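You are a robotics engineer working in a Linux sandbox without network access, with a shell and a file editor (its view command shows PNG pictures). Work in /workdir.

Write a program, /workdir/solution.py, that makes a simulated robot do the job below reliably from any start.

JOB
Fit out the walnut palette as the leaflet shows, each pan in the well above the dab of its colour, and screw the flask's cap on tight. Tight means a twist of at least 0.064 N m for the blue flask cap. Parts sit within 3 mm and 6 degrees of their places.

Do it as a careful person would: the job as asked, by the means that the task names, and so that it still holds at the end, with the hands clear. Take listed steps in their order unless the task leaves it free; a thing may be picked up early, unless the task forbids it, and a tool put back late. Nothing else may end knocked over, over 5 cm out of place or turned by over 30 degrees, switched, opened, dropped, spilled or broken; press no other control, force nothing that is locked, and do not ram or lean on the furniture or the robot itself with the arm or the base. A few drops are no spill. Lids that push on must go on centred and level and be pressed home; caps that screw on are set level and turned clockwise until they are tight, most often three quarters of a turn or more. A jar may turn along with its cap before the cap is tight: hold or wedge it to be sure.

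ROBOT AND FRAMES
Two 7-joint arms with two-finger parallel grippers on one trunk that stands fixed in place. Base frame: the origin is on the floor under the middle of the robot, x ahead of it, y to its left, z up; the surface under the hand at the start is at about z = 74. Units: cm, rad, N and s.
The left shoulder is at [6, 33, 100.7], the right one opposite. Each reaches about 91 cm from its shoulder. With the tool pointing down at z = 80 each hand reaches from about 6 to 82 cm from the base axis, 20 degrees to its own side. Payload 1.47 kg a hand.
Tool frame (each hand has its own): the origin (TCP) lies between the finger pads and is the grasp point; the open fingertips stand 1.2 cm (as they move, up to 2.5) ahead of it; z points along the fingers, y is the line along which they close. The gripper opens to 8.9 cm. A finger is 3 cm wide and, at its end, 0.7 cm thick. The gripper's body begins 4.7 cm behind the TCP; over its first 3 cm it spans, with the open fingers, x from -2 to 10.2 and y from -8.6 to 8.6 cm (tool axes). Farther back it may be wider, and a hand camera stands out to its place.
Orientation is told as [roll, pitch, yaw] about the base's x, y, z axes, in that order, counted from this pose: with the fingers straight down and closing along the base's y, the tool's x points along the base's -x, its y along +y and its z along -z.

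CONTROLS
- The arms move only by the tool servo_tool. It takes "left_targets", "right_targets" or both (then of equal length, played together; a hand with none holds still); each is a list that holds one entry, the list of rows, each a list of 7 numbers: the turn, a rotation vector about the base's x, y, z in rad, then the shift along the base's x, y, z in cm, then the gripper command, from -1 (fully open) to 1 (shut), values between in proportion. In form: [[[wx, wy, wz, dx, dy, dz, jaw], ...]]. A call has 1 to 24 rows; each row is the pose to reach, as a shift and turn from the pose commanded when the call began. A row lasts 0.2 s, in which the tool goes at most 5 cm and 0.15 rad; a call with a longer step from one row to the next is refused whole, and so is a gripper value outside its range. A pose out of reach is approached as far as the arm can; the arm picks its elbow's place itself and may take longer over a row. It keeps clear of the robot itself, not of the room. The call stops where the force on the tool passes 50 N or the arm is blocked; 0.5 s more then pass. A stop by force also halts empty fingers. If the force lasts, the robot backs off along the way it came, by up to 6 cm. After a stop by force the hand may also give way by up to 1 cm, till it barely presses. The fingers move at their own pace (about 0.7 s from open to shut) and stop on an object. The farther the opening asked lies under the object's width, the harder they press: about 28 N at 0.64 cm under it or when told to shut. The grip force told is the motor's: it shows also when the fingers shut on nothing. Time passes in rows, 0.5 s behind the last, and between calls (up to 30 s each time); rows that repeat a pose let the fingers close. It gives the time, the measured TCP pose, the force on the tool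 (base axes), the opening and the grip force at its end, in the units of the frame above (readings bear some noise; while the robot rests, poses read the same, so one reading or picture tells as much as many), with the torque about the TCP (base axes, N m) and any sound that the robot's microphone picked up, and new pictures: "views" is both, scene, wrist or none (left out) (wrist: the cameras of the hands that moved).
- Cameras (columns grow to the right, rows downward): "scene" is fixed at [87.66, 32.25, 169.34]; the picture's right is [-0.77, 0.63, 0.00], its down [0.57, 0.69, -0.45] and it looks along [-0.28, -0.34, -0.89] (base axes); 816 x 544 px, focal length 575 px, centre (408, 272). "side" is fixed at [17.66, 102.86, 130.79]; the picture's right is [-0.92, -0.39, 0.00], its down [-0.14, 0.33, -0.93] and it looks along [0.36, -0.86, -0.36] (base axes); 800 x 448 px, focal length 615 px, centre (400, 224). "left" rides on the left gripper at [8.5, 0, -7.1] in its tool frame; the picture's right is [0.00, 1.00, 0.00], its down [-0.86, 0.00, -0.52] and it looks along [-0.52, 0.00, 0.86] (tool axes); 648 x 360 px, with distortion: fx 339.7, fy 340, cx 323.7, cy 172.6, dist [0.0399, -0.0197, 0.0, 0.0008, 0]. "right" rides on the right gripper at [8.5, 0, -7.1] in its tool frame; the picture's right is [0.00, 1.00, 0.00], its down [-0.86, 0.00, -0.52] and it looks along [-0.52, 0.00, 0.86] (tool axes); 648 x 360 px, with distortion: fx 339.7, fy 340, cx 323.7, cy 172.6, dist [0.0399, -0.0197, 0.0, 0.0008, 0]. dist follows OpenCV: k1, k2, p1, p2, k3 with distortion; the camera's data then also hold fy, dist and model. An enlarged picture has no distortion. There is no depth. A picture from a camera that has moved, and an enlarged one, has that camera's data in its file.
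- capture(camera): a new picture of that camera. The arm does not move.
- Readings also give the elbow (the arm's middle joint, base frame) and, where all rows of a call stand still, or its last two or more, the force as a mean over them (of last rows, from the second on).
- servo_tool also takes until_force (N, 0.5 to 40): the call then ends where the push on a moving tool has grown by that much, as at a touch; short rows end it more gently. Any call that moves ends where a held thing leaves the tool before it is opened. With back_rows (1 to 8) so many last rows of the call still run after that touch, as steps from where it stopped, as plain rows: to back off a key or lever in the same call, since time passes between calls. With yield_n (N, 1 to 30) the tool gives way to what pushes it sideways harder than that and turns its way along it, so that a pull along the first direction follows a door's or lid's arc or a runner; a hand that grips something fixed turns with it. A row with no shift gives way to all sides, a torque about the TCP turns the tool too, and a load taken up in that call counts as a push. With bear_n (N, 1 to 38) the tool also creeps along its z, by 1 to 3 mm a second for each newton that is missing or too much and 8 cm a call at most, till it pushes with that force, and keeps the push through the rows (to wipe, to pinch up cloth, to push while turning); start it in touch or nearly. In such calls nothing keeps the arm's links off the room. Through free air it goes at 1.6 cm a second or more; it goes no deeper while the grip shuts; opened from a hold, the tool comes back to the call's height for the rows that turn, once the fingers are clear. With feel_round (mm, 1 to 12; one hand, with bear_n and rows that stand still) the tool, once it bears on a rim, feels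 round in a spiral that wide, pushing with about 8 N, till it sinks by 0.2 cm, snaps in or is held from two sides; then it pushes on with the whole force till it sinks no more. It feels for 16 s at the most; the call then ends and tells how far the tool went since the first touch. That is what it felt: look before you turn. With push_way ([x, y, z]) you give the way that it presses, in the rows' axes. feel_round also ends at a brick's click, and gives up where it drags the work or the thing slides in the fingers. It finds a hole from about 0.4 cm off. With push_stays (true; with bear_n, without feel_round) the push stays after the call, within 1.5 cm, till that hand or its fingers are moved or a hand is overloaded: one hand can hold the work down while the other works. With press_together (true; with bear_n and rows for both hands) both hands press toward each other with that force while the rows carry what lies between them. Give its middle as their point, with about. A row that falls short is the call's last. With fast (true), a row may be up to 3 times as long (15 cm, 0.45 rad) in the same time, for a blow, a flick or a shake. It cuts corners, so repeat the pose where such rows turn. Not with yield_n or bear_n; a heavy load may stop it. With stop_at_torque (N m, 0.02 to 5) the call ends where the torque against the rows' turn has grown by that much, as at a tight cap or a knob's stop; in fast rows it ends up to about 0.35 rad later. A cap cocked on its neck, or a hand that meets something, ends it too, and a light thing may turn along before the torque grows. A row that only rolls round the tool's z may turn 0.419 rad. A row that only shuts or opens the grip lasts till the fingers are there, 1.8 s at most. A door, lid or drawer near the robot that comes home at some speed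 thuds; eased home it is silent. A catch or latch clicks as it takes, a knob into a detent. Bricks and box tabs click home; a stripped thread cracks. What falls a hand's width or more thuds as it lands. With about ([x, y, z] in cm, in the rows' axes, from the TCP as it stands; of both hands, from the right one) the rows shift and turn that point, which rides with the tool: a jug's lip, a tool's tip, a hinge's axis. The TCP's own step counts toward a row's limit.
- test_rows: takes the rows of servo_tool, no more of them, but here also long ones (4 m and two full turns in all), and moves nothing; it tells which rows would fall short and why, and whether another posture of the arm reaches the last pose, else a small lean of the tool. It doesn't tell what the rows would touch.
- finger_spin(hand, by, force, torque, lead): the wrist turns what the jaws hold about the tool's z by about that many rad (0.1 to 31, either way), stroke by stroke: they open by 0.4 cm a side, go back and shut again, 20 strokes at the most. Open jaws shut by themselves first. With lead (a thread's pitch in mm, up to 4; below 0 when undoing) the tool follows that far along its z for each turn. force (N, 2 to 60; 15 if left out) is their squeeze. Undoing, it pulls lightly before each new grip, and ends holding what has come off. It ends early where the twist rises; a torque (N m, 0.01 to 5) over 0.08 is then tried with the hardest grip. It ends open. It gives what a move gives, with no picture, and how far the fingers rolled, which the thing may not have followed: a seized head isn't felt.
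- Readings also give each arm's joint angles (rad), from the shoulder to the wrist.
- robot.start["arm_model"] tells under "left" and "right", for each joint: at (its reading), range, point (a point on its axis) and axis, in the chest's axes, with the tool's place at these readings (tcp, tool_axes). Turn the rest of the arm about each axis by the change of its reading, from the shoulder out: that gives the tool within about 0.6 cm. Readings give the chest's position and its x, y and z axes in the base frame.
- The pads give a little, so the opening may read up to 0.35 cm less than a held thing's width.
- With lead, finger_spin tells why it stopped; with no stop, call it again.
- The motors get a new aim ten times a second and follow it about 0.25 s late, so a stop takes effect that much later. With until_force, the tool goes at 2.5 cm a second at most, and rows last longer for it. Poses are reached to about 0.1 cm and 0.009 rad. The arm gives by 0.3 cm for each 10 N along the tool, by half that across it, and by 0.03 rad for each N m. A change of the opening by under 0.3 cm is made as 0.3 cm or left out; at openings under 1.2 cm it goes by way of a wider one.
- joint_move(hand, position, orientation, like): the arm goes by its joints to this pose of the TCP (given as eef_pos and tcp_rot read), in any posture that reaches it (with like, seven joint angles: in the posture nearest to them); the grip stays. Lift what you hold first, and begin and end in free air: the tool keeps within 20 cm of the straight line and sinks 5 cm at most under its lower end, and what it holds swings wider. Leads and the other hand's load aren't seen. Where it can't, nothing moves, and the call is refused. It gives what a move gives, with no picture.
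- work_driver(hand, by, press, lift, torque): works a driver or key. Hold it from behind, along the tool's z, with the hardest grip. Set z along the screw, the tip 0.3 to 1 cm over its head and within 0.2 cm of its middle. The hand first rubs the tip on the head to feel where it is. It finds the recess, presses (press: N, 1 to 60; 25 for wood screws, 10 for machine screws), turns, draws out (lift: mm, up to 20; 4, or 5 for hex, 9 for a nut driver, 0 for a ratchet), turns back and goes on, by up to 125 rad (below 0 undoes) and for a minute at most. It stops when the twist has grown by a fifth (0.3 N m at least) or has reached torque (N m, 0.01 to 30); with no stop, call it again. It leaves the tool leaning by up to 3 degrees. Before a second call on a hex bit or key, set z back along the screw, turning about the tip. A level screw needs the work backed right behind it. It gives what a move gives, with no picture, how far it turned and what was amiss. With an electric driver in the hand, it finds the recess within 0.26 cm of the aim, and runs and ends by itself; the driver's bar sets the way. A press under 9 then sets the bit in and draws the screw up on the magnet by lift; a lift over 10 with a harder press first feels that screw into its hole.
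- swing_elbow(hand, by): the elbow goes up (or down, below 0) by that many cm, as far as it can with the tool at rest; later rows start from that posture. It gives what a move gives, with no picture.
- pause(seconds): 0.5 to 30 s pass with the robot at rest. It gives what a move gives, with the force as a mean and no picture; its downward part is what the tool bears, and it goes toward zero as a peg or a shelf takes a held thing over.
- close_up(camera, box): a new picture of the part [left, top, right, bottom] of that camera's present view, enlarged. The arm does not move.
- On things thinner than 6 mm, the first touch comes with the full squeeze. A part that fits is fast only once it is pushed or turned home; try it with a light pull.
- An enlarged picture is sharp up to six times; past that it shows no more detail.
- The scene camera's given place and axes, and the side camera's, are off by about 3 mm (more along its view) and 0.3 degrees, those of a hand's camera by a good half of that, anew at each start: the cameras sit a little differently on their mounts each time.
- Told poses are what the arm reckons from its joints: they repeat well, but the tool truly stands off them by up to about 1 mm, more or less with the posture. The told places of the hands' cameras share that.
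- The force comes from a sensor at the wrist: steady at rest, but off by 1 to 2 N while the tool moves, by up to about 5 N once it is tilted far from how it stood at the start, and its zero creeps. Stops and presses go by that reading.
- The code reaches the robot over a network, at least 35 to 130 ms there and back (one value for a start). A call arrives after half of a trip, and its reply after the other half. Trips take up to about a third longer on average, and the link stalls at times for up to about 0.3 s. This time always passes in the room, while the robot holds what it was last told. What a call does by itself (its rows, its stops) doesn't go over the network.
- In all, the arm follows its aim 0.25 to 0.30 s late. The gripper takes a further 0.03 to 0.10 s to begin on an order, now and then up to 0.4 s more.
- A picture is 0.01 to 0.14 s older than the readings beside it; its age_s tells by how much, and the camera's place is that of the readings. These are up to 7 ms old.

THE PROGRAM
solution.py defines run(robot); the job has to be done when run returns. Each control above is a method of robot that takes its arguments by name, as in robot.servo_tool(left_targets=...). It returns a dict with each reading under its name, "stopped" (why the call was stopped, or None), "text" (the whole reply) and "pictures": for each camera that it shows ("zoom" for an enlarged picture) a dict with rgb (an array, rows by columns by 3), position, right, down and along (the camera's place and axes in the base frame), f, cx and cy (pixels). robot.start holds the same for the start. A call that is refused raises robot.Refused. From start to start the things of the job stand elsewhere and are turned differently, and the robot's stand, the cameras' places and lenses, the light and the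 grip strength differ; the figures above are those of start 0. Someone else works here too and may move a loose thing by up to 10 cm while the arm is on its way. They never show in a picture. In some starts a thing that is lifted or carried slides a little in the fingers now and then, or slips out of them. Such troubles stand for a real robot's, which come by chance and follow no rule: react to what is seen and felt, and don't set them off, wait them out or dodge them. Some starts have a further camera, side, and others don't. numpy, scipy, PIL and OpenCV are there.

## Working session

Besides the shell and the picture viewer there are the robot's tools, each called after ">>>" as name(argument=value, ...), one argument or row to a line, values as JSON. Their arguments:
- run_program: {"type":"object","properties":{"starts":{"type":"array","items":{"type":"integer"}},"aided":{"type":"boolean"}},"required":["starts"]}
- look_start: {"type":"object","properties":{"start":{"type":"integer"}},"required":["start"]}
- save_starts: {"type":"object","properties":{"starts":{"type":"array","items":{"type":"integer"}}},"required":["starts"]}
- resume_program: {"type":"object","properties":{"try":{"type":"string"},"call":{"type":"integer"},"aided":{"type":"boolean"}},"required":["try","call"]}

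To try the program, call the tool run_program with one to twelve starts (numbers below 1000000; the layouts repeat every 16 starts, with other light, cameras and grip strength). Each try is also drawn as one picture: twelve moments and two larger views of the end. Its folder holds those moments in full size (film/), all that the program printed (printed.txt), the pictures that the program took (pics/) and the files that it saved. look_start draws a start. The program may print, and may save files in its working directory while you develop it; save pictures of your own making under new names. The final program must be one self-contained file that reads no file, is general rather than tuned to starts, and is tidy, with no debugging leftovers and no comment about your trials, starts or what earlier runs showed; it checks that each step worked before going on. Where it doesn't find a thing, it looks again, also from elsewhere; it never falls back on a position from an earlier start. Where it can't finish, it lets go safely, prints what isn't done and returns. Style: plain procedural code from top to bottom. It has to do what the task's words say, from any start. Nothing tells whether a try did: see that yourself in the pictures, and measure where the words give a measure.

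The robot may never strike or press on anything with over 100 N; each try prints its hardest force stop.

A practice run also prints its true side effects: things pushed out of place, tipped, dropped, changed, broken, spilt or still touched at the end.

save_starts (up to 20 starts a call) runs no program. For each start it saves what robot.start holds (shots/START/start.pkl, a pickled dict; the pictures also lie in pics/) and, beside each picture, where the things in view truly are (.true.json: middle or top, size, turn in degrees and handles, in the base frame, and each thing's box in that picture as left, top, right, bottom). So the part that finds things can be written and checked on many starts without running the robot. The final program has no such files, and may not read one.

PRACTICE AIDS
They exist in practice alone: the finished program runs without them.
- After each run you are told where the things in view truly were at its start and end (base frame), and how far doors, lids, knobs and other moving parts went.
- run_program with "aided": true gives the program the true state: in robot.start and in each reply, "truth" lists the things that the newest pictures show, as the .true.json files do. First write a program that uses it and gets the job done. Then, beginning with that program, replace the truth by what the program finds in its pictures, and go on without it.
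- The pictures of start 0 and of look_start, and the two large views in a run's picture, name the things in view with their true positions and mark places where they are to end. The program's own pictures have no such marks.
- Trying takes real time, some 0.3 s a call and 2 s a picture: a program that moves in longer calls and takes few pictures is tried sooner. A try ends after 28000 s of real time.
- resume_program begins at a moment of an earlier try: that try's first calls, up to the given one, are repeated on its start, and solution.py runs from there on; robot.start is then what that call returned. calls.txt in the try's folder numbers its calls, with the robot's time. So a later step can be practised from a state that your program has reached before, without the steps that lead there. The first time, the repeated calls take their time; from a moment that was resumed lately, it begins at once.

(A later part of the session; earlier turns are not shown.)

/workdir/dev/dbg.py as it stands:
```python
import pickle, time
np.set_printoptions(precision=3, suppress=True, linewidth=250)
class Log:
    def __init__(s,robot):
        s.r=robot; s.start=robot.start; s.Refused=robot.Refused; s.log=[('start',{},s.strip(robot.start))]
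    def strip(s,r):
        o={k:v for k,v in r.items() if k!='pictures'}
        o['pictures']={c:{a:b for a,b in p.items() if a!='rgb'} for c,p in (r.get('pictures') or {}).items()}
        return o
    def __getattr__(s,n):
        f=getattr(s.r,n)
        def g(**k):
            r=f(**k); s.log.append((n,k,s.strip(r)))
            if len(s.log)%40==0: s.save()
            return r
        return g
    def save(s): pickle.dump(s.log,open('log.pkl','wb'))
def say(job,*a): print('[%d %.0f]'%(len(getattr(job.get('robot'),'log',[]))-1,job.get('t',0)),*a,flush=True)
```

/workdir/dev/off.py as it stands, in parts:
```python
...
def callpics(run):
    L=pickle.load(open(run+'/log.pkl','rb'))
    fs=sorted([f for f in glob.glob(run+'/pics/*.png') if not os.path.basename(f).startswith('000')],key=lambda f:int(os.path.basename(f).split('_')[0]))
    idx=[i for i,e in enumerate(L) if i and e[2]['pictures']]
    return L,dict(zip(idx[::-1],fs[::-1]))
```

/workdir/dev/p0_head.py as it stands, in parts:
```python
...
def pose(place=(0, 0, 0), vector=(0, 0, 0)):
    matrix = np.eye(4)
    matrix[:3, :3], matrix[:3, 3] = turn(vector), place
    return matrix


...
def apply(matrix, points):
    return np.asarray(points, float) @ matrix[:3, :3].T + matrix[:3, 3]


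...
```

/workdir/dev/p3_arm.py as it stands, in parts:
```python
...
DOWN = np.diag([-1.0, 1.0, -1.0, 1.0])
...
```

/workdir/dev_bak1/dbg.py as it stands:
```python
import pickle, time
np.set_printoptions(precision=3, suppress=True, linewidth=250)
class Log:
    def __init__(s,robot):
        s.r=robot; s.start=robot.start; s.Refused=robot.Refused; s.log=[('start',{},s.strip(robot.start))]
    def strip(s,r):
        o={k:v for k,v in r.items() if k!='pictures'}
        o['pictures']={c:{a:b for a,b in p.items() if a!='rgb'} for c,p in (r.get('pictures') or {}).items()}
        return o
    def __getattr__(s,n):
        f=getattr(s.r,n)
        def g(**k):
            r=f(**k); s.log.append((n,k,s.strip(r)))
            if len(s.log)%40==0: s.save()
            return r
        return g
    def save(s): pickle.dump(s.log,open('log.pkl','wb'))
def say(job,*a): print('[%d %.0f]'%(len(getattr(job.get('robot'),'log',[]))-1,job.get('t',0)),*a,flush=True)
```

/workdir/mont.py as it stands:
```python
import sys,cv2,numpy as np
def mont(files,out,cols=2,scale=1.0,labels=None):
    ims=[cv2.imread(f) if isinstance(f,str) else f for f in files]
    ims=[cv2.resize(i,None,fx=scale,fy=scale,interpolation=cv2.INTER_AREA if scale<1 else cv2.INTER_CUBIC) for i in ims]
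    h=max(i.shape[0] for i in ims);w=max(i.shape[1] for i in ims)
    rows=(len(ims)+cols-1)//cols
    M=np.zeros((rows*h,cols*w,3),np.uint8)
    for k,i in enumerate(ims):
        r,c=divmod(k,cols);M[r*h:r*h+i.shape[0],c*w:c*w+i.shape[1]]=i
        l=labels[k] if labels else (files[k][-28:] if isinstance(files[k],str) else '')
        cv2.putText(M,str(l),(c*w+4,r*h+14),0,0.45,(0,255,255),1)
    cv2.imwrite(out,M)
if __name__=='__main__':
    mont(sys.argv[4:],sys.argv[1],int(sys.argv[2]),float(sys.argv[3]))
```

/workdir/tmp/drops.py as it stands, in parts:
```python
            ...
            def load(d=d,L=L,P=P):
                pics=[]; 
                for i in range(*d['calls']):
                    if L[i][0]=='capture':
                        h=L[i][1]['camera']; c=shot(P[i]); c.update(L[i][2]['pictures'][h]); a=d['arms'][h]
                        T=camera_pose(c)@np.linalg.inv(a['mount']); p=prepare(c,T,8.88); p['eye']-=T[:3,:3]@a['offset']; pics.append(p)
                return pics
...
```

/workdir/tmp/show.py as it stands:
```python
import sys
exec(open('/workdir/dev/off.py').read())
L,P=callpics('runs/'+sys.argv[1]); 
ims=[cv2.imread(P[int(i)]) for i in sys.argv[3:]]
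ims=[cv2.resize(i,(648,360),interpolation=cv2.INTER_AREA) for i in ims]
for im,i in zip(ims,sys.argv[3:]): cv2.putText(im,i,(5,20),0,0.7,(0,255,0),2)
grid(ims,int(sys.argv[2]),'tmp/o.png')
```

```bash
cd /workdir && grep -n -A22 "PLAN sponge" runs/014_start7/printed.txt | cut -c1-260 | head -70; grep -n "SEATED sponge" runs/01[024]_start*/printed.txt | cut -c1-160
```

```text
92:[286 455] PLAN sponge left final cost 0.43 [ 45.869 -16.873] [60.581 -1.637] lean 0.01 0.01 w 2.4
93-[292 468] hover sponge left merit 0.78 moved [0.003 0.132 0.004] [ 0.876  0.693  0.028  1.408 -0.023  1.037  0.66 ]
94-[296 475] closed 1.80 5.0 [-0.051  0.02   0.048]
95-[297 476] carry z 82.0 gap 1.30
96-[300 481] over sponge True [0.952 0.189] [0.044 0.046 0.01 ] [0.718 0.613 0.787] slid [ 0.736  0.011 -0.559 -0.    -0.374  0.   ]
97-[303 483]   line [-0.124  0.019  0.896] [-0.003 -0.494 -0.008] held [-0.759 -0.039  5.052] [0.749 0.538 0.815] [0.936 0.147] 74.01
98-[306 486]   line [ 0.061 -0.022 -0.042] [-0.    -0.002 -0.007] held [-0.8   -0.062  5.057] [0.852 0.648 0.775] [0.927 0.189] 74.00
99-[308 489] insert sponge (-0.03, 0) left -0.10 -0.10
100-[312 493] SEATED sponge [-0.578  0.046 -0.021] [-0.001 -0.012 -0.001] [0.975 0.772]
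101-[334 535] FALLEN sponge 4 score 0.92 at [60.762 -0.879 76.859] up [-0.306 -0.008  0.952] on palette [3.58  5.351 2.805] from [60.763 -0.489 78.053]
102:[334 535] PLAN sponge left RESCUE cost 2.16 [60.761 -0.542] [40.988  9.   ] lean 0.02 0.30 w 2.4
103-[339 555] closed 1.96 3.1 [ 0.041 -0.041 -0.001]
104-[340 556] carry z 83.0 gap 1.30
105-[368 610] FALLEN sponge 4 score 1.03 at [41.149  9.112 75.206] up [-0. -0.  1.] on palette [ -5.85  -14.568   1.118] from [41.009  9.046 75.639]
106:[368 610] PLAN sponge right final cost 0.42 [41.11   9.032] [60.745 -1.554] lean 0.01 0.01 w 2.4
107-[374 633] hover sponge right merit 0.83 moved [-0.091 -0.001  0.002] [ 0.853  0.394  0.021  1.892 -0.003  0.855  0.878]
108-[378 642] closed 2.00 5.8 [-0.049  0.039  0.018]
109-[379 643] carry z 82.0 gap 1.30
110-[382 647] over sponge True [0.923 0.258] [-0.048  0.043 -0.038] [0.711 0.69  0.74 ] slid [-0.723  0.018 -0.696 -0.     0.284 -0.   ]
111-[385 649]   line [ 0.012 -0.008 -0.201] [-0.007 -0.002  0.   ] held [-0.687 -0.036  4.148] [0.794 0.743 0.759] [0.926 0.18 ] 73.97
112-[387 653] insert sponge (-0.03, 0) left -0.19 -0.19
113-[391 657] SEATED sponge [ 0.102 -0.037 -0.001] [ 0.01  -0.004  0.007] [0.909 0.949]
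114-[406 689] SEATED purple [-0.04   0.015  0.071] [-0.007  0.016  0.036] [0.8 3. ]
115-[406 689] SEATED pink [-0.04   0.015  0.034] [0.014 0.005 0.007] [0.772 3.   ]
116-[406 689] SEATED red [-0.071  0.031  0.031] [ 0.006  0.015 -0.003] [0.773 3.   ]
117-[406 689] SEATED orange [-0.025  0.023  0.05 ] [-0.006  0.007  0.025] [0.714 3.   ]
118-[406 689] SEATED yellow [-0.038 -0.008  0.046] [ 0.001  0.008 -0.014] [0.689 2.841]
119-[406 689] SEATED black [-0.036 -0.006  0.04 ] [-0.013 -0.006  0.005] [0.765 3.   ]
120-[406 689] SEATED brown [-0.056 -0.014  0.043] [-0.004  0.012  0.011] [0.757 3.   ]
121-[406 689] SEATED blue [-0.075 -0.007  0.039] [-0.008  0.024  0.01 ] [0.782 3.   ]
122-[406 689] SEATED teal [-0.044 -0.     0.041] [-0.007 -0.     0.007] [0.75 3.  ]
123-[406 689] SEATED green [0.032 0.001 0.051] [-0.009 -0.009  0.031] [0.697 2.841]
124-[406 689] SEATED dish [-0.017  0.     0.018] [0.004 0.001 0.004] [0.835 3.   ]
125-[406 689] SEATED sponge [ 0.081 -0.017 -0.001] [-0.003 -0.002  0.003] [0.728 2.699]
126-[406 689] PLAN brush right final cost 0.78 [ 67.311 -18.682] [61.681  7.862] lean 0.01 0.01 w 1.1
127-[410 698] hover brush right merit 0.68 moved [0.002 0.044 0.   ] [ 0.227  0.658 -0.028  1.494  0.017  0.995  1.899]
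128-[414 708] closed 1.12 27.6 [ 0.015 -0.005 -0.029]
runs/010_start4/printed.txt:178:[451 567] SEATED sponge [ 0.623  0.006 -0.017] [-0.001  0.016 -0.01 ] [0.97 0.75]
runs/012_start0/printed.txt:118:[369 528] SEATED sponge [-0.018  0.079 -0.031] [-0.005  0.     0.004] [0.945 0.75 ]
runs/012_start10/printed.txt:146:[530 712] SEATED sponge [0.059 0.034 0.019] [0.002 0.002 0.003] [0.948 0.762]
runs/012_start11/printed.txt:121:[365 500] SEATED sponge [ 0.007 -0.001  0.004] [-0.001  0.     0.01 ] [0.964 0.762]
runs/012_start2/printed.txt:143:[440 533] SEATED sponge [-0.103  0.045  0.031] [-0.001 -0.006  0.   ] [0.982 0.747]
runs/012_start3/printed.txt:142:[422 529] SEATED sponge [-0.043 -0.021 -0.001] [-0.001 -0.002 -0.002] [0.671 1.   ]
runs/012_start5/printed.txt:189:[578 638] SEATED sponge [0.018 0.213 0.043] [-0.005 -0.005 -0.015] [0.93  0.637]
runs/012_start7/printed.txt:146:[462 662] SEATED sponge [-0.035  0.035 -0.001] [-0.006  0.002 -0.002] [0.981 0.75 ]
runs/012_start8/printed.txt:185:[568 725] SEATED sponge [-0.052  0.049  0.017] [ 0.005 -0.007  0.006] [0.95 0.75]
runs/012_start9/printed.txt:127:[392 503] SEATED sponge [-0.049 -0.019  0.004] [ 0.002 -0.001  0.004] [0.979 0.75 ]
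runs/014_start1/printed.txt:115:[404 686] SEATED sponge [0.01  0.024 0.026] [-0.004 -0.001 -0.004] [0.836 1.   ]
runs/014_start1/printed.txt:162:[513 905] SEATED sponge [ 0.041  0.059 -0.041] [-0.005 -0.003 -0.002] [0.78  2.847]
runs/014_start13/printed.txt:120:[406 664] SEATED sponge [-0.015  0.026  0.032] [-0.01  -0.002 -0.012] [0.866 0.975]
runs/014_start13/printed.txt:166:[509 848] SEATED sponge [-0.069  0.034  0.052] [ 0.006 -0.011 -0.002] [0.841 2.837]
runs/014_start4/printed.txt:100:[312 528] SEATED sponge [0.127 0.021 0.023] [-0.    0.01  0.  ] [0.979 1.   ]
runs/014_start4/printed.txt:152:[440 758] SEATED sponge [-0.046  0.028  0.022] [-0.012 -0.017  0.006] [0.847 2.85 ]
runs/014_start7/printed.txt:100:[312 493] SEATED sponge [-0.578  0.046 -0.021] [-0.001 -0.012 -0.001] [0.975 0.772]
runs/014_start7/printed.txt:113:[391 657] SEATED sponge [ 0.102 -0.037 -0.001] [ 0.01  -0.004  0.007] [0.909 0.949]
runs/014_start7/printed.txt:125:[406 689] SEATED sponge [ 0.081 -0.017 -0.001] [-0.003 -0.002  0.003] [0.728 2.699]
runs/014_start7/printed.txt:170:[574 1031] SEATED sponge [ 0.1   -0.021  0.011] [ 0.001 -0.     0.003] [0.743 2.671]
runs/014_start7/printed.txt:202:[636 1180] SEATED sponge [ 0.119 -0.022  0.033] [-0.006 -0.007  0.001] [0.75  2.684]
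```

```bash
cd /workdir && python3 - <<'E'
exec(open('/workdir/dev/off.py').read())
L,P=callpics('runs/014_start7')
print([k for k in sorted(P) if 290<k<410])
E
python3 tmp/show.py 014_start7 3 292 300 302 303 305 306 312 374 382 384 385 391
```

```text
[292, 300, 302, 303, 305, 306, 312, 317, 323, 328, 334, 352, 358, 363, 368, 374, 382, 384, 385, 391, 396, 401, 406]
```

View /workdir/tmp/o.png

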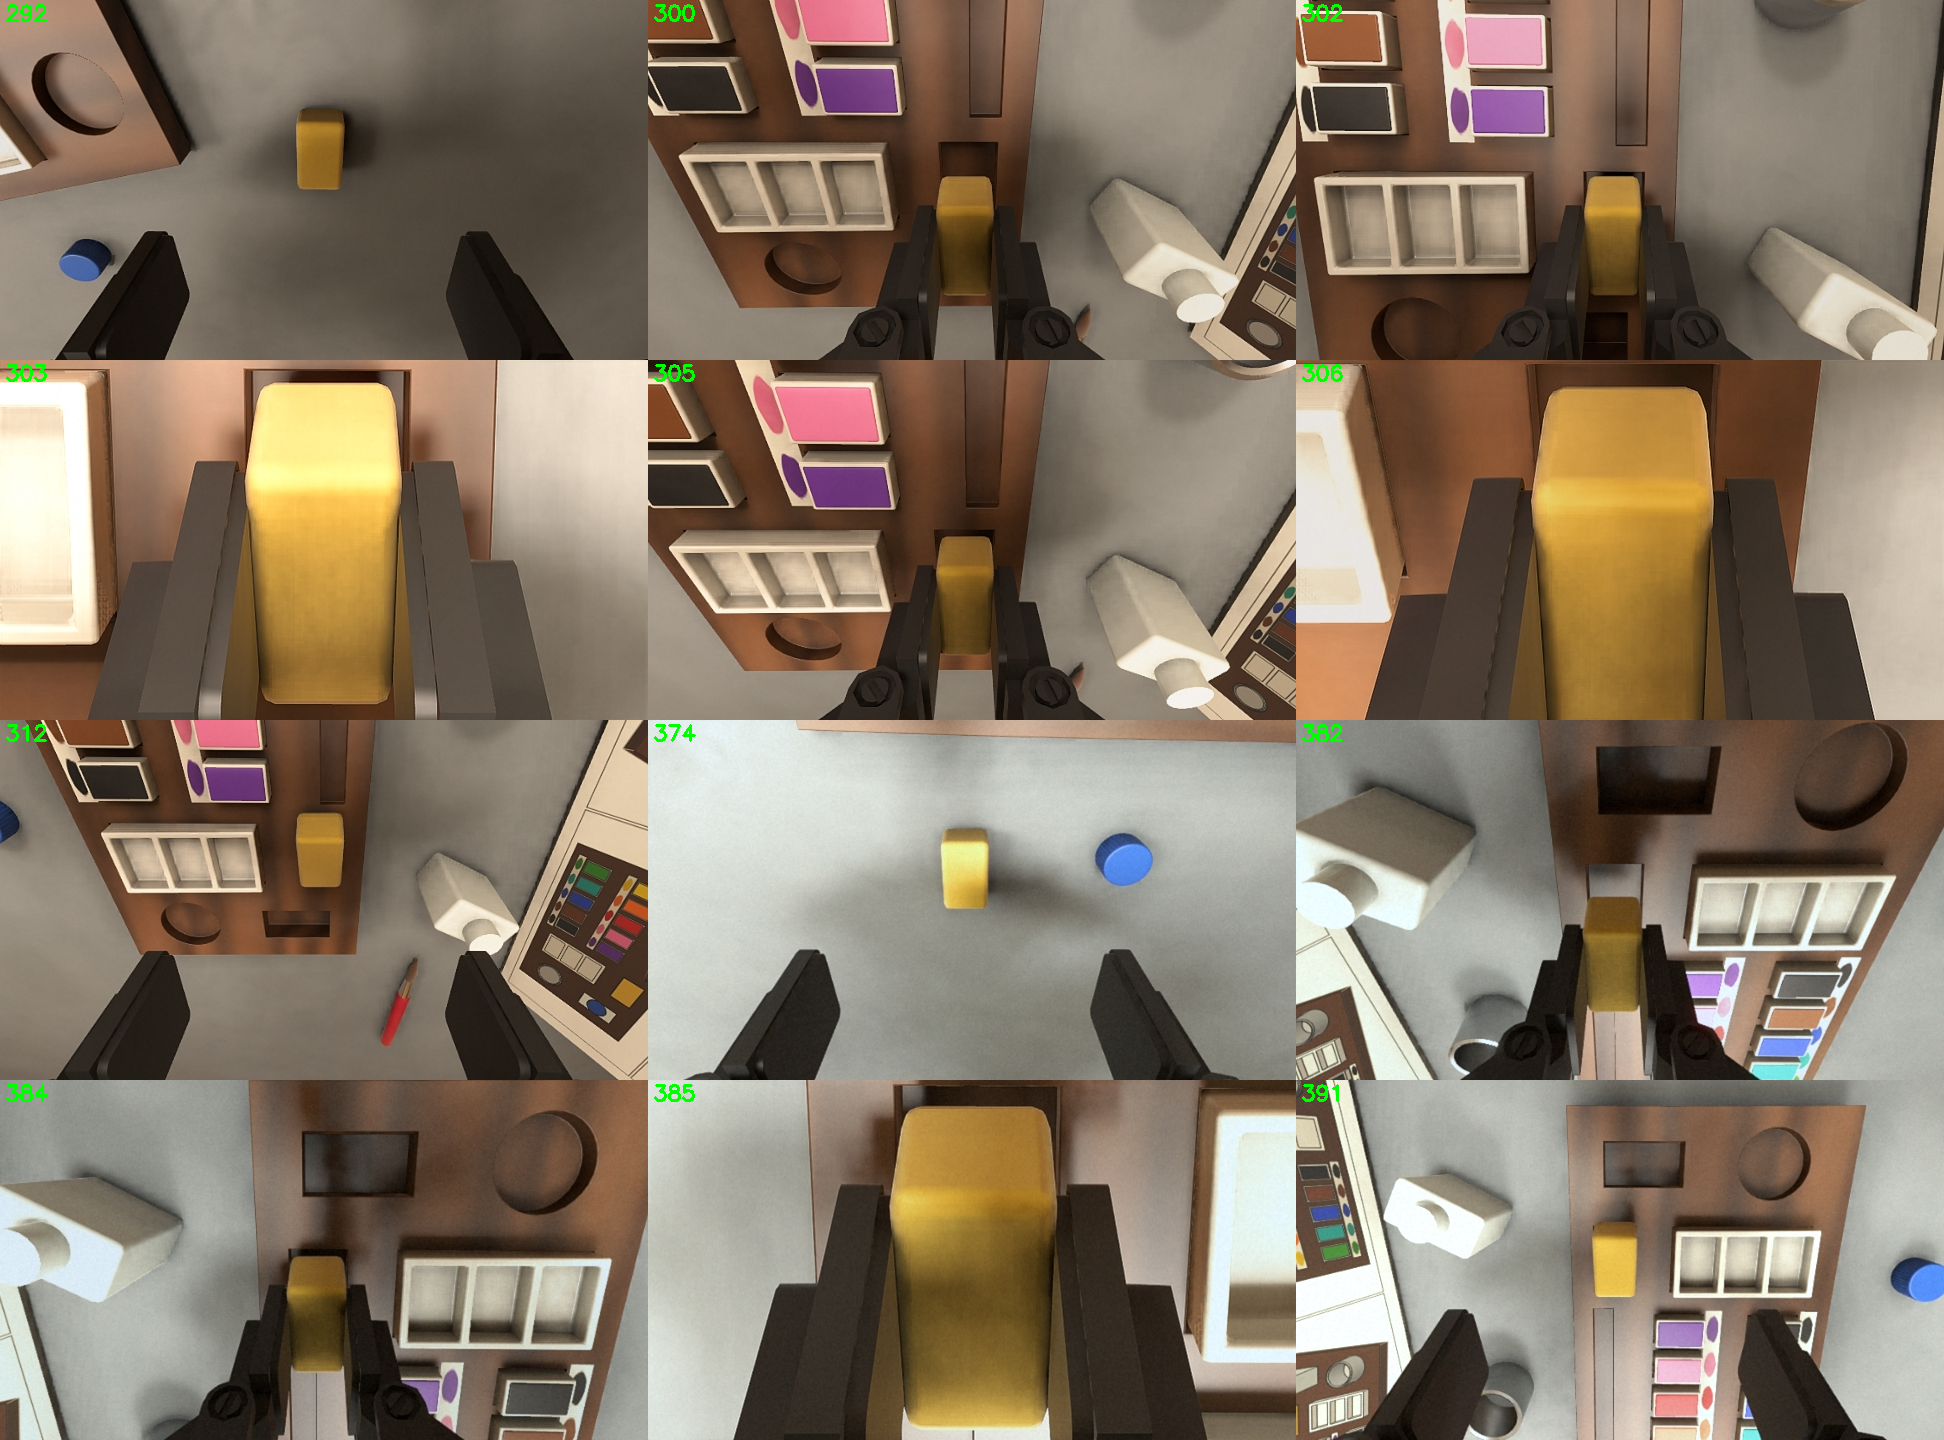

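```bash
cd /workdir && python3 - <<'E'
exec(open('/workdir/dev/off.py').read())
import glob
for run in sorted(glob.glob('runs/01[24]_start*')):
    L=pickle.load(open(run+'/log.pkl','rb'))
    print('==',run)
    last=None
    for i,(n,k,r) in enumerate(L):
        for t in r.get('truth') or []:
            if 'sponge' in t['name'] and n in('capture',):
                h=k['camera']; T=pose(r[h+'_eef_pos'],Rotation.from_euler('xyz',r[h+'_tcp_rot']).as_rotvec())@DOWN
                if r[h+'_width']<5 and np.linalg.norm(T[:3,3]-t['centre'])<5:
                    print(i,h,'w %.2f f %.1f'%(r[h+'_width'],r[h+'_finger_force']),'centre in tool',apply(np.linalg.inv(T),t['centre']),'tool z',T[:3,2],{a:b for a,b in t.items() if a not in('name','box','centre')})
E
```

```text
== runs/012_start0Traceback (most recent call last):
  File "<stdin>", line 10, in <module>
KeyError: 'left_eef_pos'
```

```bash
cd /workdir && cat > tmp/c1.py <<'E'
exec(open('/workdir/dev/off.py').read())
import glob,sys
for run in sorted(glob.glob('runs/01[24]_start*')):
    L=pickle.load(open(run+'/log.pkl','rb'))
    print('==',run)
    R=None
    for i,(n,k,r) in enumerate(L):
        if 'left_eef_pos' in r: R=r
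        for t in r.get('truth') or []:
            if sys.argv[1] in t['name'] and n in('capture',):
                h=k['camera']; T=pose(R[h+'_eef_pos'],Rotation.from_euler('xyz',R[h+'_tcp_rot']).as_rotvec())@DOWN
                if R[h+'_width']<5 and np.linalg.norm(T[:3,3]-t['centre'])<5:
                    print(i,h,'w %.2f f %.1f'%(R[h+'_width'],R[h+'_finger_force']),'centre in tool',apply(np.linalg.inv(T),t['centre']),'tool z',T[:3,2].round(2),[b for a,b in t.items() if a not in('name','box','centre')])
E
python3 tmp/c1.py sponge | cut -c1-220
```

```text
== runs/012_start0
360 right w 2.00 f 3.0 centre in tool [0.097 0.026 2.3  ] tool z [ 0.01  0.   -1.  ] [[4.0, 2.4, 2.2], 90.0, 0, [78.5, 80.8]]
362 right w 2.00 f 3.3 centre in tool [0.083 0.02  2.28 ] tool z [-0. -0. -1.] [[4.0, 2.4, 2.2], 90.0, 0, [76.2, 78.4]]
== runs/012_start10
521 right w 2.00 f 4.4 centre in tool [0.114 0.037 2.24 ] tool z [-0.   -0.01 -1.  ] [[4.0, 2.4, 2.2], -170.0, 0, [82.5, 84.7]]
523 right w 2.00 f 4.0 centre in tool [0.108 0.017 2.269] tool z [-0.01  0.01 -1.  ] [[4.0, 2.4, 2.2], -170.0, 1, [76.2, 78.5]]
== runs/012_start11
332 right w 2.08 f 3.0 centre in tool [-0.043 -0.092  2.2  ] tool z [ 0. -0. -1.] [[4.0, 2.4, 2.2], 11.0, 0, [78.6, 80.8]]
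334 right w 2.08 f 3.6 centre in tool [0.076 0.036 2.16 ] tool z [ 0.  0. -1.] [[4.0, 2.4, 2.2], 11.0, 0, [76.3, 78.5]]
340 right w 2.08 f 3.5 centre in tool [0.011 0.018 2.2  ] tool z [ 0.  0. -1.] [[4.0, 2.4, 2.2], 11.0, 0, [76.2, 78.5]]
343 right w 2.08 f 3.1 centre in tool [0.035 0.055 2.17 ] tool z [-0.01 -0.   -1.  ] [[4.0, 2.4, 2.2], 11.0, 1, [76.1, 78.3]]
349 right w 2.08 f 2.9 centre in tool [ 0.032 -0.015  2.09 ] tool z [-0.   -0.01 -1.  ] [[4.0, 2.4, 2.2], 11.0, 1, [76.1, 78.4]]
355 right w 2.04 f 3.9 centre in tool [ 0.076 -0.009  2.27 ] tool z [-0.01 -0.   -1.  ] [[4.0, 2.4, 2.2], 11.0, 0, [76.0, 78.2]]
358 right w 2.04 f 4.1 centre in tool [0.084 0.003 2.28 ] tool z [-0.01 -0.   -1.  ] [[4.0, 2.4, 2.2], 11.0, 0, [76.3, 78.5]]
== runs/012_start2
428 right w 2.02 f 3.3 centre in tool [0.168 0.041 2.38 ] tool z [ 0.  0. -1.] [[4.0, 2.4, 2.2], -93.0, 0, [78.4, 80.6]]
430 right w 2.02 f 3.0 centre in tool [0.225 0.027 2.381] tool z [ 0.  0. -1.] [[4.0, 2.4, 2.2], -93.0, 0, [76.4, 78.6]]
433 right w 2.02 f 3.1 centre in tool [0.1   0.027 2.364] tool z [ 0.01  0.11 -0.99] [[4.0, 2.4, 2.2], -93.0, 6, [76.3, 78.9]]
== runs/012_start3
404 right w 3.56 f 1.7 centre in tool [-0.18   0.061  2.392] tool z [ 0.2  -0.   -0.98] [[4.0, 2.4, 2.2], -91.0, 0, [79.5, 81.7]]
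406 right w 3.56 f 2.1 centre in tool [-0.135  0.036  2.455] tool z [ 0.7  -0.01 -0.71] [[4.0, 2.4, 2.2], -91.0, 33, [76.9, 80.0]]
409 right w 3.56 f 1.5 centre in tool [-0.077  0.007  2.455] tool z [ 0.9  -0.02 -0.43] [[4.0, 2.4, 2.2], -91.0, 53, [77.6, 80.9]]
412 right w 3.56 f 1.5 centre in tool [-0.06  -0.032  2.454] tool z [ 0.9  -0.01 -0.43] [[4.0, 2.4, 2.2], -90.0, 53, [77.5, 80.7]]
415 right w 3.56 f 1.7 centre in tool [-0.153  0.005  2.422] tool z [ 0.76 -0.02 -0.65] [[4.0, 2.4, 2.2], -91.0, 38, [78.0, 81.3]]
== runs/012_start5
500 right w 3.56 f 1.8 centre in tool [ 0.049 -0.059  2.18 ] tool z [ 0.  0. -1.] [[4.0, 2.4, 2.2], -143.0, 0, [78.5, 80.7]]
502 right w 3.56 f 2.0 centre in tool [ 0.103 -0.05   2.153] tool z [-0.13  0.19 -0.97] [[4.0, 2.4, 2.2], -143.0, 13, [76.8, 79.6]]
508 right w 3.56 f 2.5 centre in tool [ 0.128 -0.1    2.163] tool z [-0.13  0.17 -0.98] [[4.0, 2.4, 2.2], -143.0, 13, [76.7, 79.5]]
511 right w 3.56 f 1.9 centre in tool [0.059 0.004 2.131] tool z [-0.13  0.18 -0.97] [[4.0, 2.4, 2.2], -143.0, 13, [76.6, 79.3]]
517 right w 3.56 f 2.4 centre in tool [ 0.105 -0.01   2.152] tool z [-0.13  0.18 -0.97] [[4.0, 2.4, 2.2], -143.0, 13, [76.8, 79.5]]
523 right w 3.56 f 1.5 centre in tool [ 0.136 -0.079  2.124] tool z [-0.14  0.18 -0.97] [[4.0, 2.4, 2.2], -143.0, 13, [76.7, 79.5]]
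529 right w 3.56 f 1.9 centre in tool [ 0.052 -0.057  2.172] tool z [-0.13  0.18 -0.98] [[4.0, 2.4, 2.2], -143.0, 13, [76.8, 79.5]]
535 right w 3.56 f 1.9 centre in tool [ 0.078 -0.08   2.166] tool z [-0.13  0.18 -0.98] [[4.0, 2.4, 2.2], -142.0, 12, [76.9, 79.6]]
541 right w 3.56 f 2.5 centre in tool [ 0.044 -0.049  2.164] tool z [-0.13  0.18 -0.98] [[4.0, 2.4, 2.2], -143.0, 12, [76.8, 79.5]]
547 right w 3.56 f 1.8 centre in tool [0.076 0.022 2.054] tool z [-0.14  0.17 -0.98] [[4.0, 2.4, 2.2], -142.0, 12, [76.8, 79.5]]
553 right w 3.56 f 1.7 centre in tool [ 0.081 -0.038  2.084] tool z [-0.13  0.18 -0.98] [[4.0, 2.4, 2.2], -142.0, 12, [76.9, 79.5]]
559 right w 3.56 f 2.3 centre in tool [ 0.065 -0.008  2.057] tool z [-0.13  0.18 -0.98] [[4.0, 2.4, 2.2], -143.0, 12, [76.9, 79.5]]
565 right w 3.56 f 2.3 centre in tool [ 0.054 -0.008  2.086] tool z [-0.13  0.17 -0.98] [[4.0, 2.4, 2.2], -143.0, 11, [76.9, 79.5]]
571 right w 3.56 f 2.0 centre in tool [ 0.101 -0.013  2.089] tool z [-0.14  0.17 -0.98] [[4.0, 2.4, 2.2], -143.0, 12, [76.8, 79.5]]
== runs/012_start6
545 right w 2.03 f 2.4 centre in tool [0.125 0.034 2.3  ] tool z [ 0.  0. -1.] [[4.0, 2.4, 2.2], -97.0, 0, [78.6, 80.9]]
547 right w 2.03 f 2.4 centre in tool [0.075 0.07  2.3  ] tool z [ 0.  0. -1.] [[4.0, 2.4, 2.2], -97.0, 0, [76.1, 78.3]]
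553 right w 2.03 f 2.9 centre in tool [0.158 0.015 2.26 ] tool z [-0.  0. -1.] [[4.0, 2.4, 2.2], -97.0, 0, [76.2, 78.4]]
559 right w 2.03 f 2.8 centre in tool [0.174 0.056 2.182] tool z [ 0.01  0.01 -1.  ] [[4.0, 2.4, 2.2], -98.0, 0, [76.2, 78.4]]
562 right w 2.03 f 2.6 centre in tool [0.202 0.042 2.193] tool z [ 0.01  0.01 -1.  ] [[4.0, 2.4, 2.2], -98.0, 0, [76.1, 78.3]]
568 right w 2.03 f 2.8 centre in tool [0.206 0.074 2.183] tool z [ 0.    0.01 -1.  ] [[4.0, 2.4, 2.2], -97.0, 0, [76.2, 78.4]]
574 right w 2.03 f 2.4 centre in tool [0.134 0.072 2.183] tool z [ 0.    0.02 -1.  ] [[4.0, 2.4, 2.2], -97.0, 0, [76.2, 78.4]]
580 right w 2.03 f 2.2 centre in tool [0.188 0.02  2.224] tool z [ 0.    0.02 -1.  ] [[4.0, 2.4, 2.2], -98.0, 0, [76.3, 78.6]]
586 right w 2.03 f 3.3 centre in tool [0.176 0.105 2.117] tool z [ 0.01  0.03 -1.  ] [[4.0, 2.4, 2.2], -98.0, 1, [76.2, 78.5]]
592 right w 2.03 f 2.6 centre in tool [0.248 0.083 2.166] tool z [ 0.    0.02 -1.  ] [[4.0, 2.4, 2.2], -97.0, 1, [76.3, 78.6]]
598 right w 2.03 f 1.9 centre in tool [0.187 0.057 2.118] tool z [ 0.01  0.03 -1.  ] [[4.0, 2.4, 2.2], -97.0, 0, [76.3, 78.5]]
604 right w 2.03 f 2.4 centre in tool [0.26  0.077 2.131] tool z [ 0.01  0.03 -1.  ] [[4.0, 2.4, 2.2], -98.0, 1, [76.2, 78.4]]
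610 right w 2.03 f 2.5 centre in tool [0.282 0.058 2.134] tool z [ 0.01  0.04 -1.  ] [[4.0, 2.4, 2.2], -98.0, 0, [76.2, 78.4]]
616 right w 2.03 f 2.6 centre in tool [0.284 0.068 2.114] tool z [ 0.01  0.04 -1.  ] [[4.0, 2.4, 2.2], -97.0, 1, [76.3, 78.6]]
622 right w 2.03 f 2.9 centre in tool [0.242 0.079 2.074] tool z [ 0.01  0.04 -1.  ] [[4.0, 2.4, 2.2], -97.0, 1, [76.2, 78.5]]
628 right w 2.03 f 2.4 centre in tool [0.305 0.071 2.02 ] tool z [ 0.01  0.05 -1.  ] [[4.0, 2.4, 2.2], -97.0, 1, [76.2, 78.4]]
634 right w 2.03 f 2.6 centre in tool [0.321 0.096 1.971] tool z [ 0.01  0.05 -1.  ] [[4.0, 2.4, 2.2], -97.0, 0, [76.3, 78.5]]
637 right w 2.03 f 2.1 centre in tool [0.27 0.08 2.04] tool z [ 0.01  0.06 -1.  ] [[4.0, 2.4, 2.2], -97.0, 1, [76.1, 78.4]]
643 right w 2.03 f 2.6 centre in tool [0.241 0.057 2.046] tool z [ 0.01  0.05 -1.  ] [[4.0, 2.4, 2.2], -97.0, 0, [76.2, 78.4]]
== runs/012_start7
453 left w 2.00 f 2.8 centre in tool [ 0.06  -0.007  2.26 ] tool z [-0.  0. -1.] [[4.0, 2.4, 2.2], -91.0, 0, [78.5, 80.7]]
455 left w 2.00 f 3.1 centre in tool [0.051 0.038 2.34 ] tool z [ 0.  0. -1.] [[4.0, 2.4, 2.2], -92.0, 0, [76.4, 78.7]]
== runs/012_start8
556 right w 1.95 f 3.0 centre in tool [0.144 0.073 2.269] tool z [ 0.01  0.   -1.  ] [[4.0, 2.4, 2.2], -89.0, 1, [78.6, 80.8]]
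558 right w 1.95 f 3.5 centre in tool [0.195 0.028 2.32 ] tool z [-0. -0. -1.] [[4.0, 2.4, 2.2], -89.0, 0, [76.3, 78.5]]
561 right w 1.95 f 3.3 centre in tool [ 0.136 -0.012  2.3  ] tool z [-0. -0. -1.] [[4.0, 2.4, 2.2], -89.0, 0, [76.3, 78.5]]
== runs/012_start9
371 right w 2.04 f 3.0 centre in tool [0.224 0.074 2.31 ] tool z [-0.  0. -1.] [[4.0, 2.4, 2.2], -89.0, 0, [78.4, 80.7]]
373 right w 2.04 f 3.0 centre in tool [0.205 0.108 2.259] tool z [-0. -0. -1.] [[4.0, 2.4, 2.2], -89.0, 0, [76.1, 78.3]]
379 right w 2.04 f 2.7 centre in tool [0.135 0.107 2.229] tool z [-0. -0. -1.] [[4.0, 2.4, 2.2], -89.0, 0, [76.2, 78.4]]
385 right w 2.04 f 3.6 centre in tool [0.213 0.088 2.189] tool z [-0. -0. -1.] [[4.0, 2.4, 2.2], -89.0, 0, [76.3, 78.5]]
== runs/014_start1
394 right w 2.05 f 3.8 centre in tool [ 0.042 -0.015  2.39 ] tool z [-0.01  0.   -1.  ] [[4.0, 2.4, 2.2], -179.0, 0, [78.4, 80.6]]
396 right w 2.05 f 3.5 centre in tool [ 0.074 -0.049  2.42 ] tool z [ 0.  0. -1.] [[4.0, 2.4, 2.2], -179.0, 0, [76.5, 78.7]]
== runs/014_start13
393 right w 2.03 f 2.8 centre in tool [ 0.26 -0.04  2.41] tool z [-0.   -0.01 -1.  ] [[4.0, 2.4, 2.2], 173.0, 1, [78.4, 80.6]]
395 right w 2.03 f 3.5 centre in tool [0.266 0.015 2.379] tool z [-0.01 -0.   -1.  ] [[4.0, 2.4, 2.2], 173.0, 1, [76.3, 78.5]]
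398 right w 2.03 f 3.0 centre in tool [0.204 0.004 2.431] tool z [ 0.  0. -1.] [[4.0, 2.4, 2.2], 173.0, 1, [76.4, 78.6]]
== runs/014_start4
302 right w 2.03 f 3.7 centre in tool [ 0.127 -0.063  2.38 ] tool z [ 0.  0. -1.] [[4.0, 2.4, 2.2], -88.0, 0, [78.5, 80.7]]
304 right w 2.03 f 3.2 centre in tool [ 0.056 -0.025  2.36 ] tool z [ 0.  0. -1.] [[4.0, 2.4, 2.2], -88.0, 0, [76.5, 78.7]]
== runs/014_start7
300 left w 1.85 f 5.1 centre in tool [ 0.158 -0.014  2.37 ] tool z [ 0.  0. -1.] [[4.0, 2.4, 2.2], -92.0, 0, [78.5, 80.7]]
302 left w 1.85 f 5.2 centre in tool [ 0.106 -0.044  2.46 ] tool z [ 0.01  0.37 -0.93] [[4.0, 2.4, 2.2], -91.0, 21, [76.4, 79.9]]
305 left w 1.85 f 4.6 centre in tool [0.196 0.068 2.373] tool z [-0.   -0.11 -0.99] [[4.0, 2.4, 2.2], -92.0, 7, [77.5, 80.1]]
382 right w 1.91 f 3.3 centre in tool [ 0.131 -0.055  2.389] tool z [-0.    0.01 -1.  ] [[4.0, 2.4, 2.2], -92.0, 0, [78.5, 80.7]]
384 right w 1.91 f 3.2 centre in tool [ 0.067 -0.002  2.384] tool z [-0.   -0.28 -0.96] [[4.0, 2.4, 2.2], -91.0, 16, [76.7, 80.0]]
```

```bash
cd /workdir && cat tmp/a2.py tmp/drops.py | head -80; grep -n "palette \[" runs/014_start*/printed.txt | cut -c1-220; grep -c "" runs/014_start*/printed.txt; grep -n "SEATED purple" runs/014_start*/printed.txt | cut -c1-100
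```

```text
exec(open('/workdir/dev/off.py').read())
import re
for run,offs in (('010_start1',{'left':[0.089,-0.167,0.033],'right':[0.021,-0.056,-0.036]}),('010_start4',{'left':[0.167,0.178,-0.334],'right':[-0.011,-0.003,0.051]})):
    L,P=callpics('runs/'+run); txt=open('runs/'+run+'/printed.txt').read().splitlines()
    m=re.search(r'palette \[(.*?)\] (\S+)',txt[0]); pal=level(*[float(v) for v in m[1].split()][:2],74,np.radians(float(m[2])))
    job={'placed':{},'palette':pal,'seats':dict(POCKETS,**dict(zip(WARM+COOL,WELLS)))}
    st=L[0][2]; arms={h:{} for h in HANDS}; job['arms']=arms; note_readings(job,st)
    mount={h:np.linalg.inv(arms[h]['now'])@camera_pose(st['pictures'][h]) for h in HANDS}
    def pc(i,h,w):
        c=shot(P[i]); c.update({k:v for k,v in list(L[i][2]['pictures'].values())[0].items()}); T=camera_pose(c)@np.linalg.inv(mount[h]); p=prepare(c,T,w); p['eye']-=T[:3,:3]@offs[h]; return p
    for l in txt:
        if ' PLAN ' in l: name,hand=l.split()[3:5]
        m=re.search(r'held \[(.*?)\]',l)
        if m: hp=np.array(m[1].split(),float)
        m=re.match(r'\[(\d+) \d+\] insert (\w+) (\S+) (\S+) foot (\S+)',l)
        if m and KINDS[name]=='pan':
            i=int(m[1]); z=max(j for j in range(i) if L[j][0]=='close_up')
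            wide,zoom,down=pc(z-1,hand,3.0),pc(z,hand,3.0),pc(i+1,hand,3.0)
            H=DOWN.copy(); H[:3,3]=hp
            pass
            W=wide['tool']@H; W=level(*W[:3,3],yaw_of(W))
            cover=wide['fingers']+bodies_of('pan',W)
            track_palette(job,wide,job['palette'],cover,0.8); A=job['palette']
            B=fit([(p,cover+placed_bodies(job,A)) for p in (wide,zoom)],'palette',A,(1,1,0.1,.003,.003,.1),reach=0.1)
            C=fit([(p,cover+placed_bodies(job,A)) for p in (wide,)],'palette',A,(1,1,0.3,.02,.02,.1),reach=0.1)
            W1=fit([(wide,[]),(zoom,[])],'pan',W,(.3,.3,.3,.002,.002,.005),reach=0.12)
            W2=fit([(wide,[])],'pan',W,(.3,.3,.3,.002,.002,.005),reach=0.12)
            Wd=down['tool']@np.linalg.inv(wide['tool'])@W1
            A=fit([(wide,cover+placed_bodies(job,A))],'palette',C,(1,1,0.1,.003,.003,.1),reach=0.2)
            B=fit([(down,down['fingers']+bodies_of('pan',Wd)+placed_bodies(job,A))],'palette',A,(1,1,0.1,.003,.003,.1),reach=0.15)
            W3=fit([(wide,[]),(zoom,[])],'pan',W,(.3,.3,.3,.002,.1,.05),reach=0.12)
            out=[]
            for pal,w in ((A,W1),(B,W1),(B,W3)):
                foot=(down['tool']@np.linalg.inv(wide['tool'])@w)[:3,3]; s=(pal@seat_of(job,name))[:3,3]
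                out.append((DOWN[:3,:3]@level(0,0,0,-yaw_of(wide['tool']@DOWN))[:3,:3]@(foot-s)).round(2))
            ok=float(m[5])<-0.3
            print(run[-1],name,hand[0],'OK ' if ok else '   ',*out,turn_vector(np.linalg.inv(B)@down['tool']@np.linalg.inv(wide['tool'])@W3@level(0,0,0,np.pi*(abs(wrap(yaw_of(W3)-yaw_of(B)))>2))),i,round(np.degrees(wrap(yaw_of(wide['tool']@DOWN)-yaw_of(B)))))
            if ok: job['placed'][name]=seat_of(job,name)
exec(open('/workdir/dev/off.py').read())
def drops(starts=(12,13,14,15,17,19)):
    for s in starts:
        run='/workdir/runs/013_start%d'%s
        L,P=callpics(run); D=pickle.load(open(run+'/drops.pkl','rb'))
        for n,d in enumerate(D):
            def load(d=d,L=L,P=P):
                pics=[]; 
                for i in range(*d['calls']):
                    if L[i][0]=='capture':
                        h=L[i][1]['camera']; c=shot(P[i]); c.update(L[i][2]['pictures'][h]); a=d['arms'][h]
                        T=camera_pose(c)@np.linalg.inv(a['mount']); p=prepare(c,T,8.88); p['eye']-=T[:3,:3]@a['offset']; pics.append(p)
                return pics
            tr={}
            for i in range(*d['calls']):
                for t in L[i][2].get('truth') or []: tr[t['name'].split()[0] if 'pan' in t['name'] else t['name'].split()[-1]]=t
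            yield s,n,d,load,tr,D[:n]
if __name__=='__main__' and 'list' in sys.argv:
    for s,n,d,load,tr,prev in drops():
        t=tr.get(d['name'])
        print(s,n,d['name'],d['at'].round(1), t and (np.round(apply(np.linalg.inv(d['palette']),t['centre']),1), t.get('tilt'),t['foot_top_z'],'off %.1f'%np.linalg.norm(d['at'][:2]-t['centre'][:2])))
    print(t, tr.keys())
runs/014_start1/printed.txt:1:[32 51] palette [ 42.908 -17.577  74.197] -179.31894772698894 True [array([ 0.007, -0.116,  0.165]), array([ 0.021, -0.055, -0.035])]
runs/014_start1/printed.txt:9:[67 137] FALLEN purple 4 score 0.85 at [ 50.204 -17.647  76.536] up [-0.  0.  1.] on palette [-7.062  0.447  2.538] from [ 44.944 -18.294  79.8  ]
runs/014_start1/printed.txt:13:[102 224] FALLEN purple 4 score 0.96 at [47.142 -3.115 74.448] up [0. 0. 1.] on palette [ -4.375 -14.226   0.196] from [47.406 -2.66  75.   ]
runs/014_start13/printed.txt:1:[32 55] palette [ 60.936 -11.745  73.951] 173.07806997981208 True [array([ 0.023, -0.052, -0.217]), array([-0.107, -0.073, -0.129])]
runs/014_start13/printed.txt:35:[150 264] FALLEN orange 4 score 0.98 at [71.981  2.437 74.863] up [-0.025  0.001  1.   ] on palette [ -9.547 -15.44    0.774] from [62.068  2.864 74.589]
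runs/014_start4/printed.txt:1:[32 56] palette [ 60.471 -16.384  73.986] -88.53769403853505 True [array([ 0.166,  0.177, -0.334]), array([-0.01 , -0.003,  0.05 ])]
runs/014_start7/printed.txt:1:[32 56] palette [55.477  2.861 73.991] -91.7778788081586 True [array([ 0.138, -0.122, -0.044]), array([-0.007, -0.24 ,  0.143])]
runs/014_start7/printed.txt:101:[334 535] FALLEN sponge 4 score 0.92 at [60.762 -0.879 76.859] up [-0.306 -0.008  0.952] on palette [3.58  5.351 2.805] from [60.763 -0.489 78.053]
runs/014_start7/printed.txt:105:[368 610] FALLEN sponge 4 score 1.03 at [41.149  9.112 75.206] up [-0. -0.  1.] on palette [ -5.85  -14.568   1.118] from [41.009  9.046 75.639]
runs/014_start7/printed.txt:140:[467 807] FALLEN cup 4 score 0.78 at [72.89   2.46  75.511] up [ 0.  0. -1.] on palette [-0.089 17.361  1.483] from [61.114  1.41  81.49 ]
runs/014_start7/printed.txt:144:[503 906] FALLEN cup 4 score 0.92 at [ 61.983 -18.048  76.009] up [-0.001  1.     0.   ] on palette [20.715  7.007  1.938] from [ 61.365 -17.915  75.345]
runs/014_start7/printed.txt:150:[537 969] FALLEN cup 4 score 1.07 at [ 58.958 -18.576  75.669] up [-0. -0.  1.] on palette [21.306  4.019  1.597] from [ 59.403 -17.321  75.998]
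runs/014_start1/printed.txt:168
runs/014_start13/printed.txt:172
runs/014_start4/printed.txt:158
runs/014_start7/printed.txt:208
runs/014_start1/printed.txt:21:[125 269] SEATED purple [ 0.065 -0.003 -0.001] [-0.003 -0.014  0.002]
runs/014_start1/printed.txt:22:[140 292] SEATED purple [-0.094  0.051 -0.094] [-0.005 -0.01   0.007]
runs/014_start1/printed.txt:151:[513 905] SEATED purple [-0.043  0.04  -0.081] [-0.005 -0.004 -0.001
runs/014_start13/printed.txt:10:[54 118] SEATED purple [ 0.093 -0.01  -0.017] [ 0.005 -0.023  0.002]
runs/014_start13/printed.txt:48:[203 351] SEATED purple [-0.077  0.039 -0.001] [-0.005  0.008  0.   
runs/014_start13/printed.txt:155:[509 848] SEATED purple [0.019 0.037 0.125] [ 0.008 -0.017  0.005] 
runs/014_start4/printed.txt:10:[54 124] SEATED purple [-0.03   0.027 -0.017] [-0.    -0.007  0.003] 
runs/014_start4/printed.txt:141:[440 758] SEATED purple [-0.032  0.055  0.111] [-0.004  0.013 -0.   
runs/014_start7/printed.txt:11:[57 121] SEATED purple [-0.032  0.003 -0.023] [ 0.003  0.011 -0.003] 
runs/014_start7/printed.txt:114:[406 689] SEATED purple [-0.04   0.015  0.071] [-0.007  0.016  0.036
runs/014_start7/printed.txt:159:[574 1031] SEATED purple [-0.054  0.014  0.054] [0.003 0.003 0.024] 
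runs/014_start7/printed.txt:191:[636 1180] SEATED purple [-0.033  0.014  0.037] [-0.011  0.012  0.01
```

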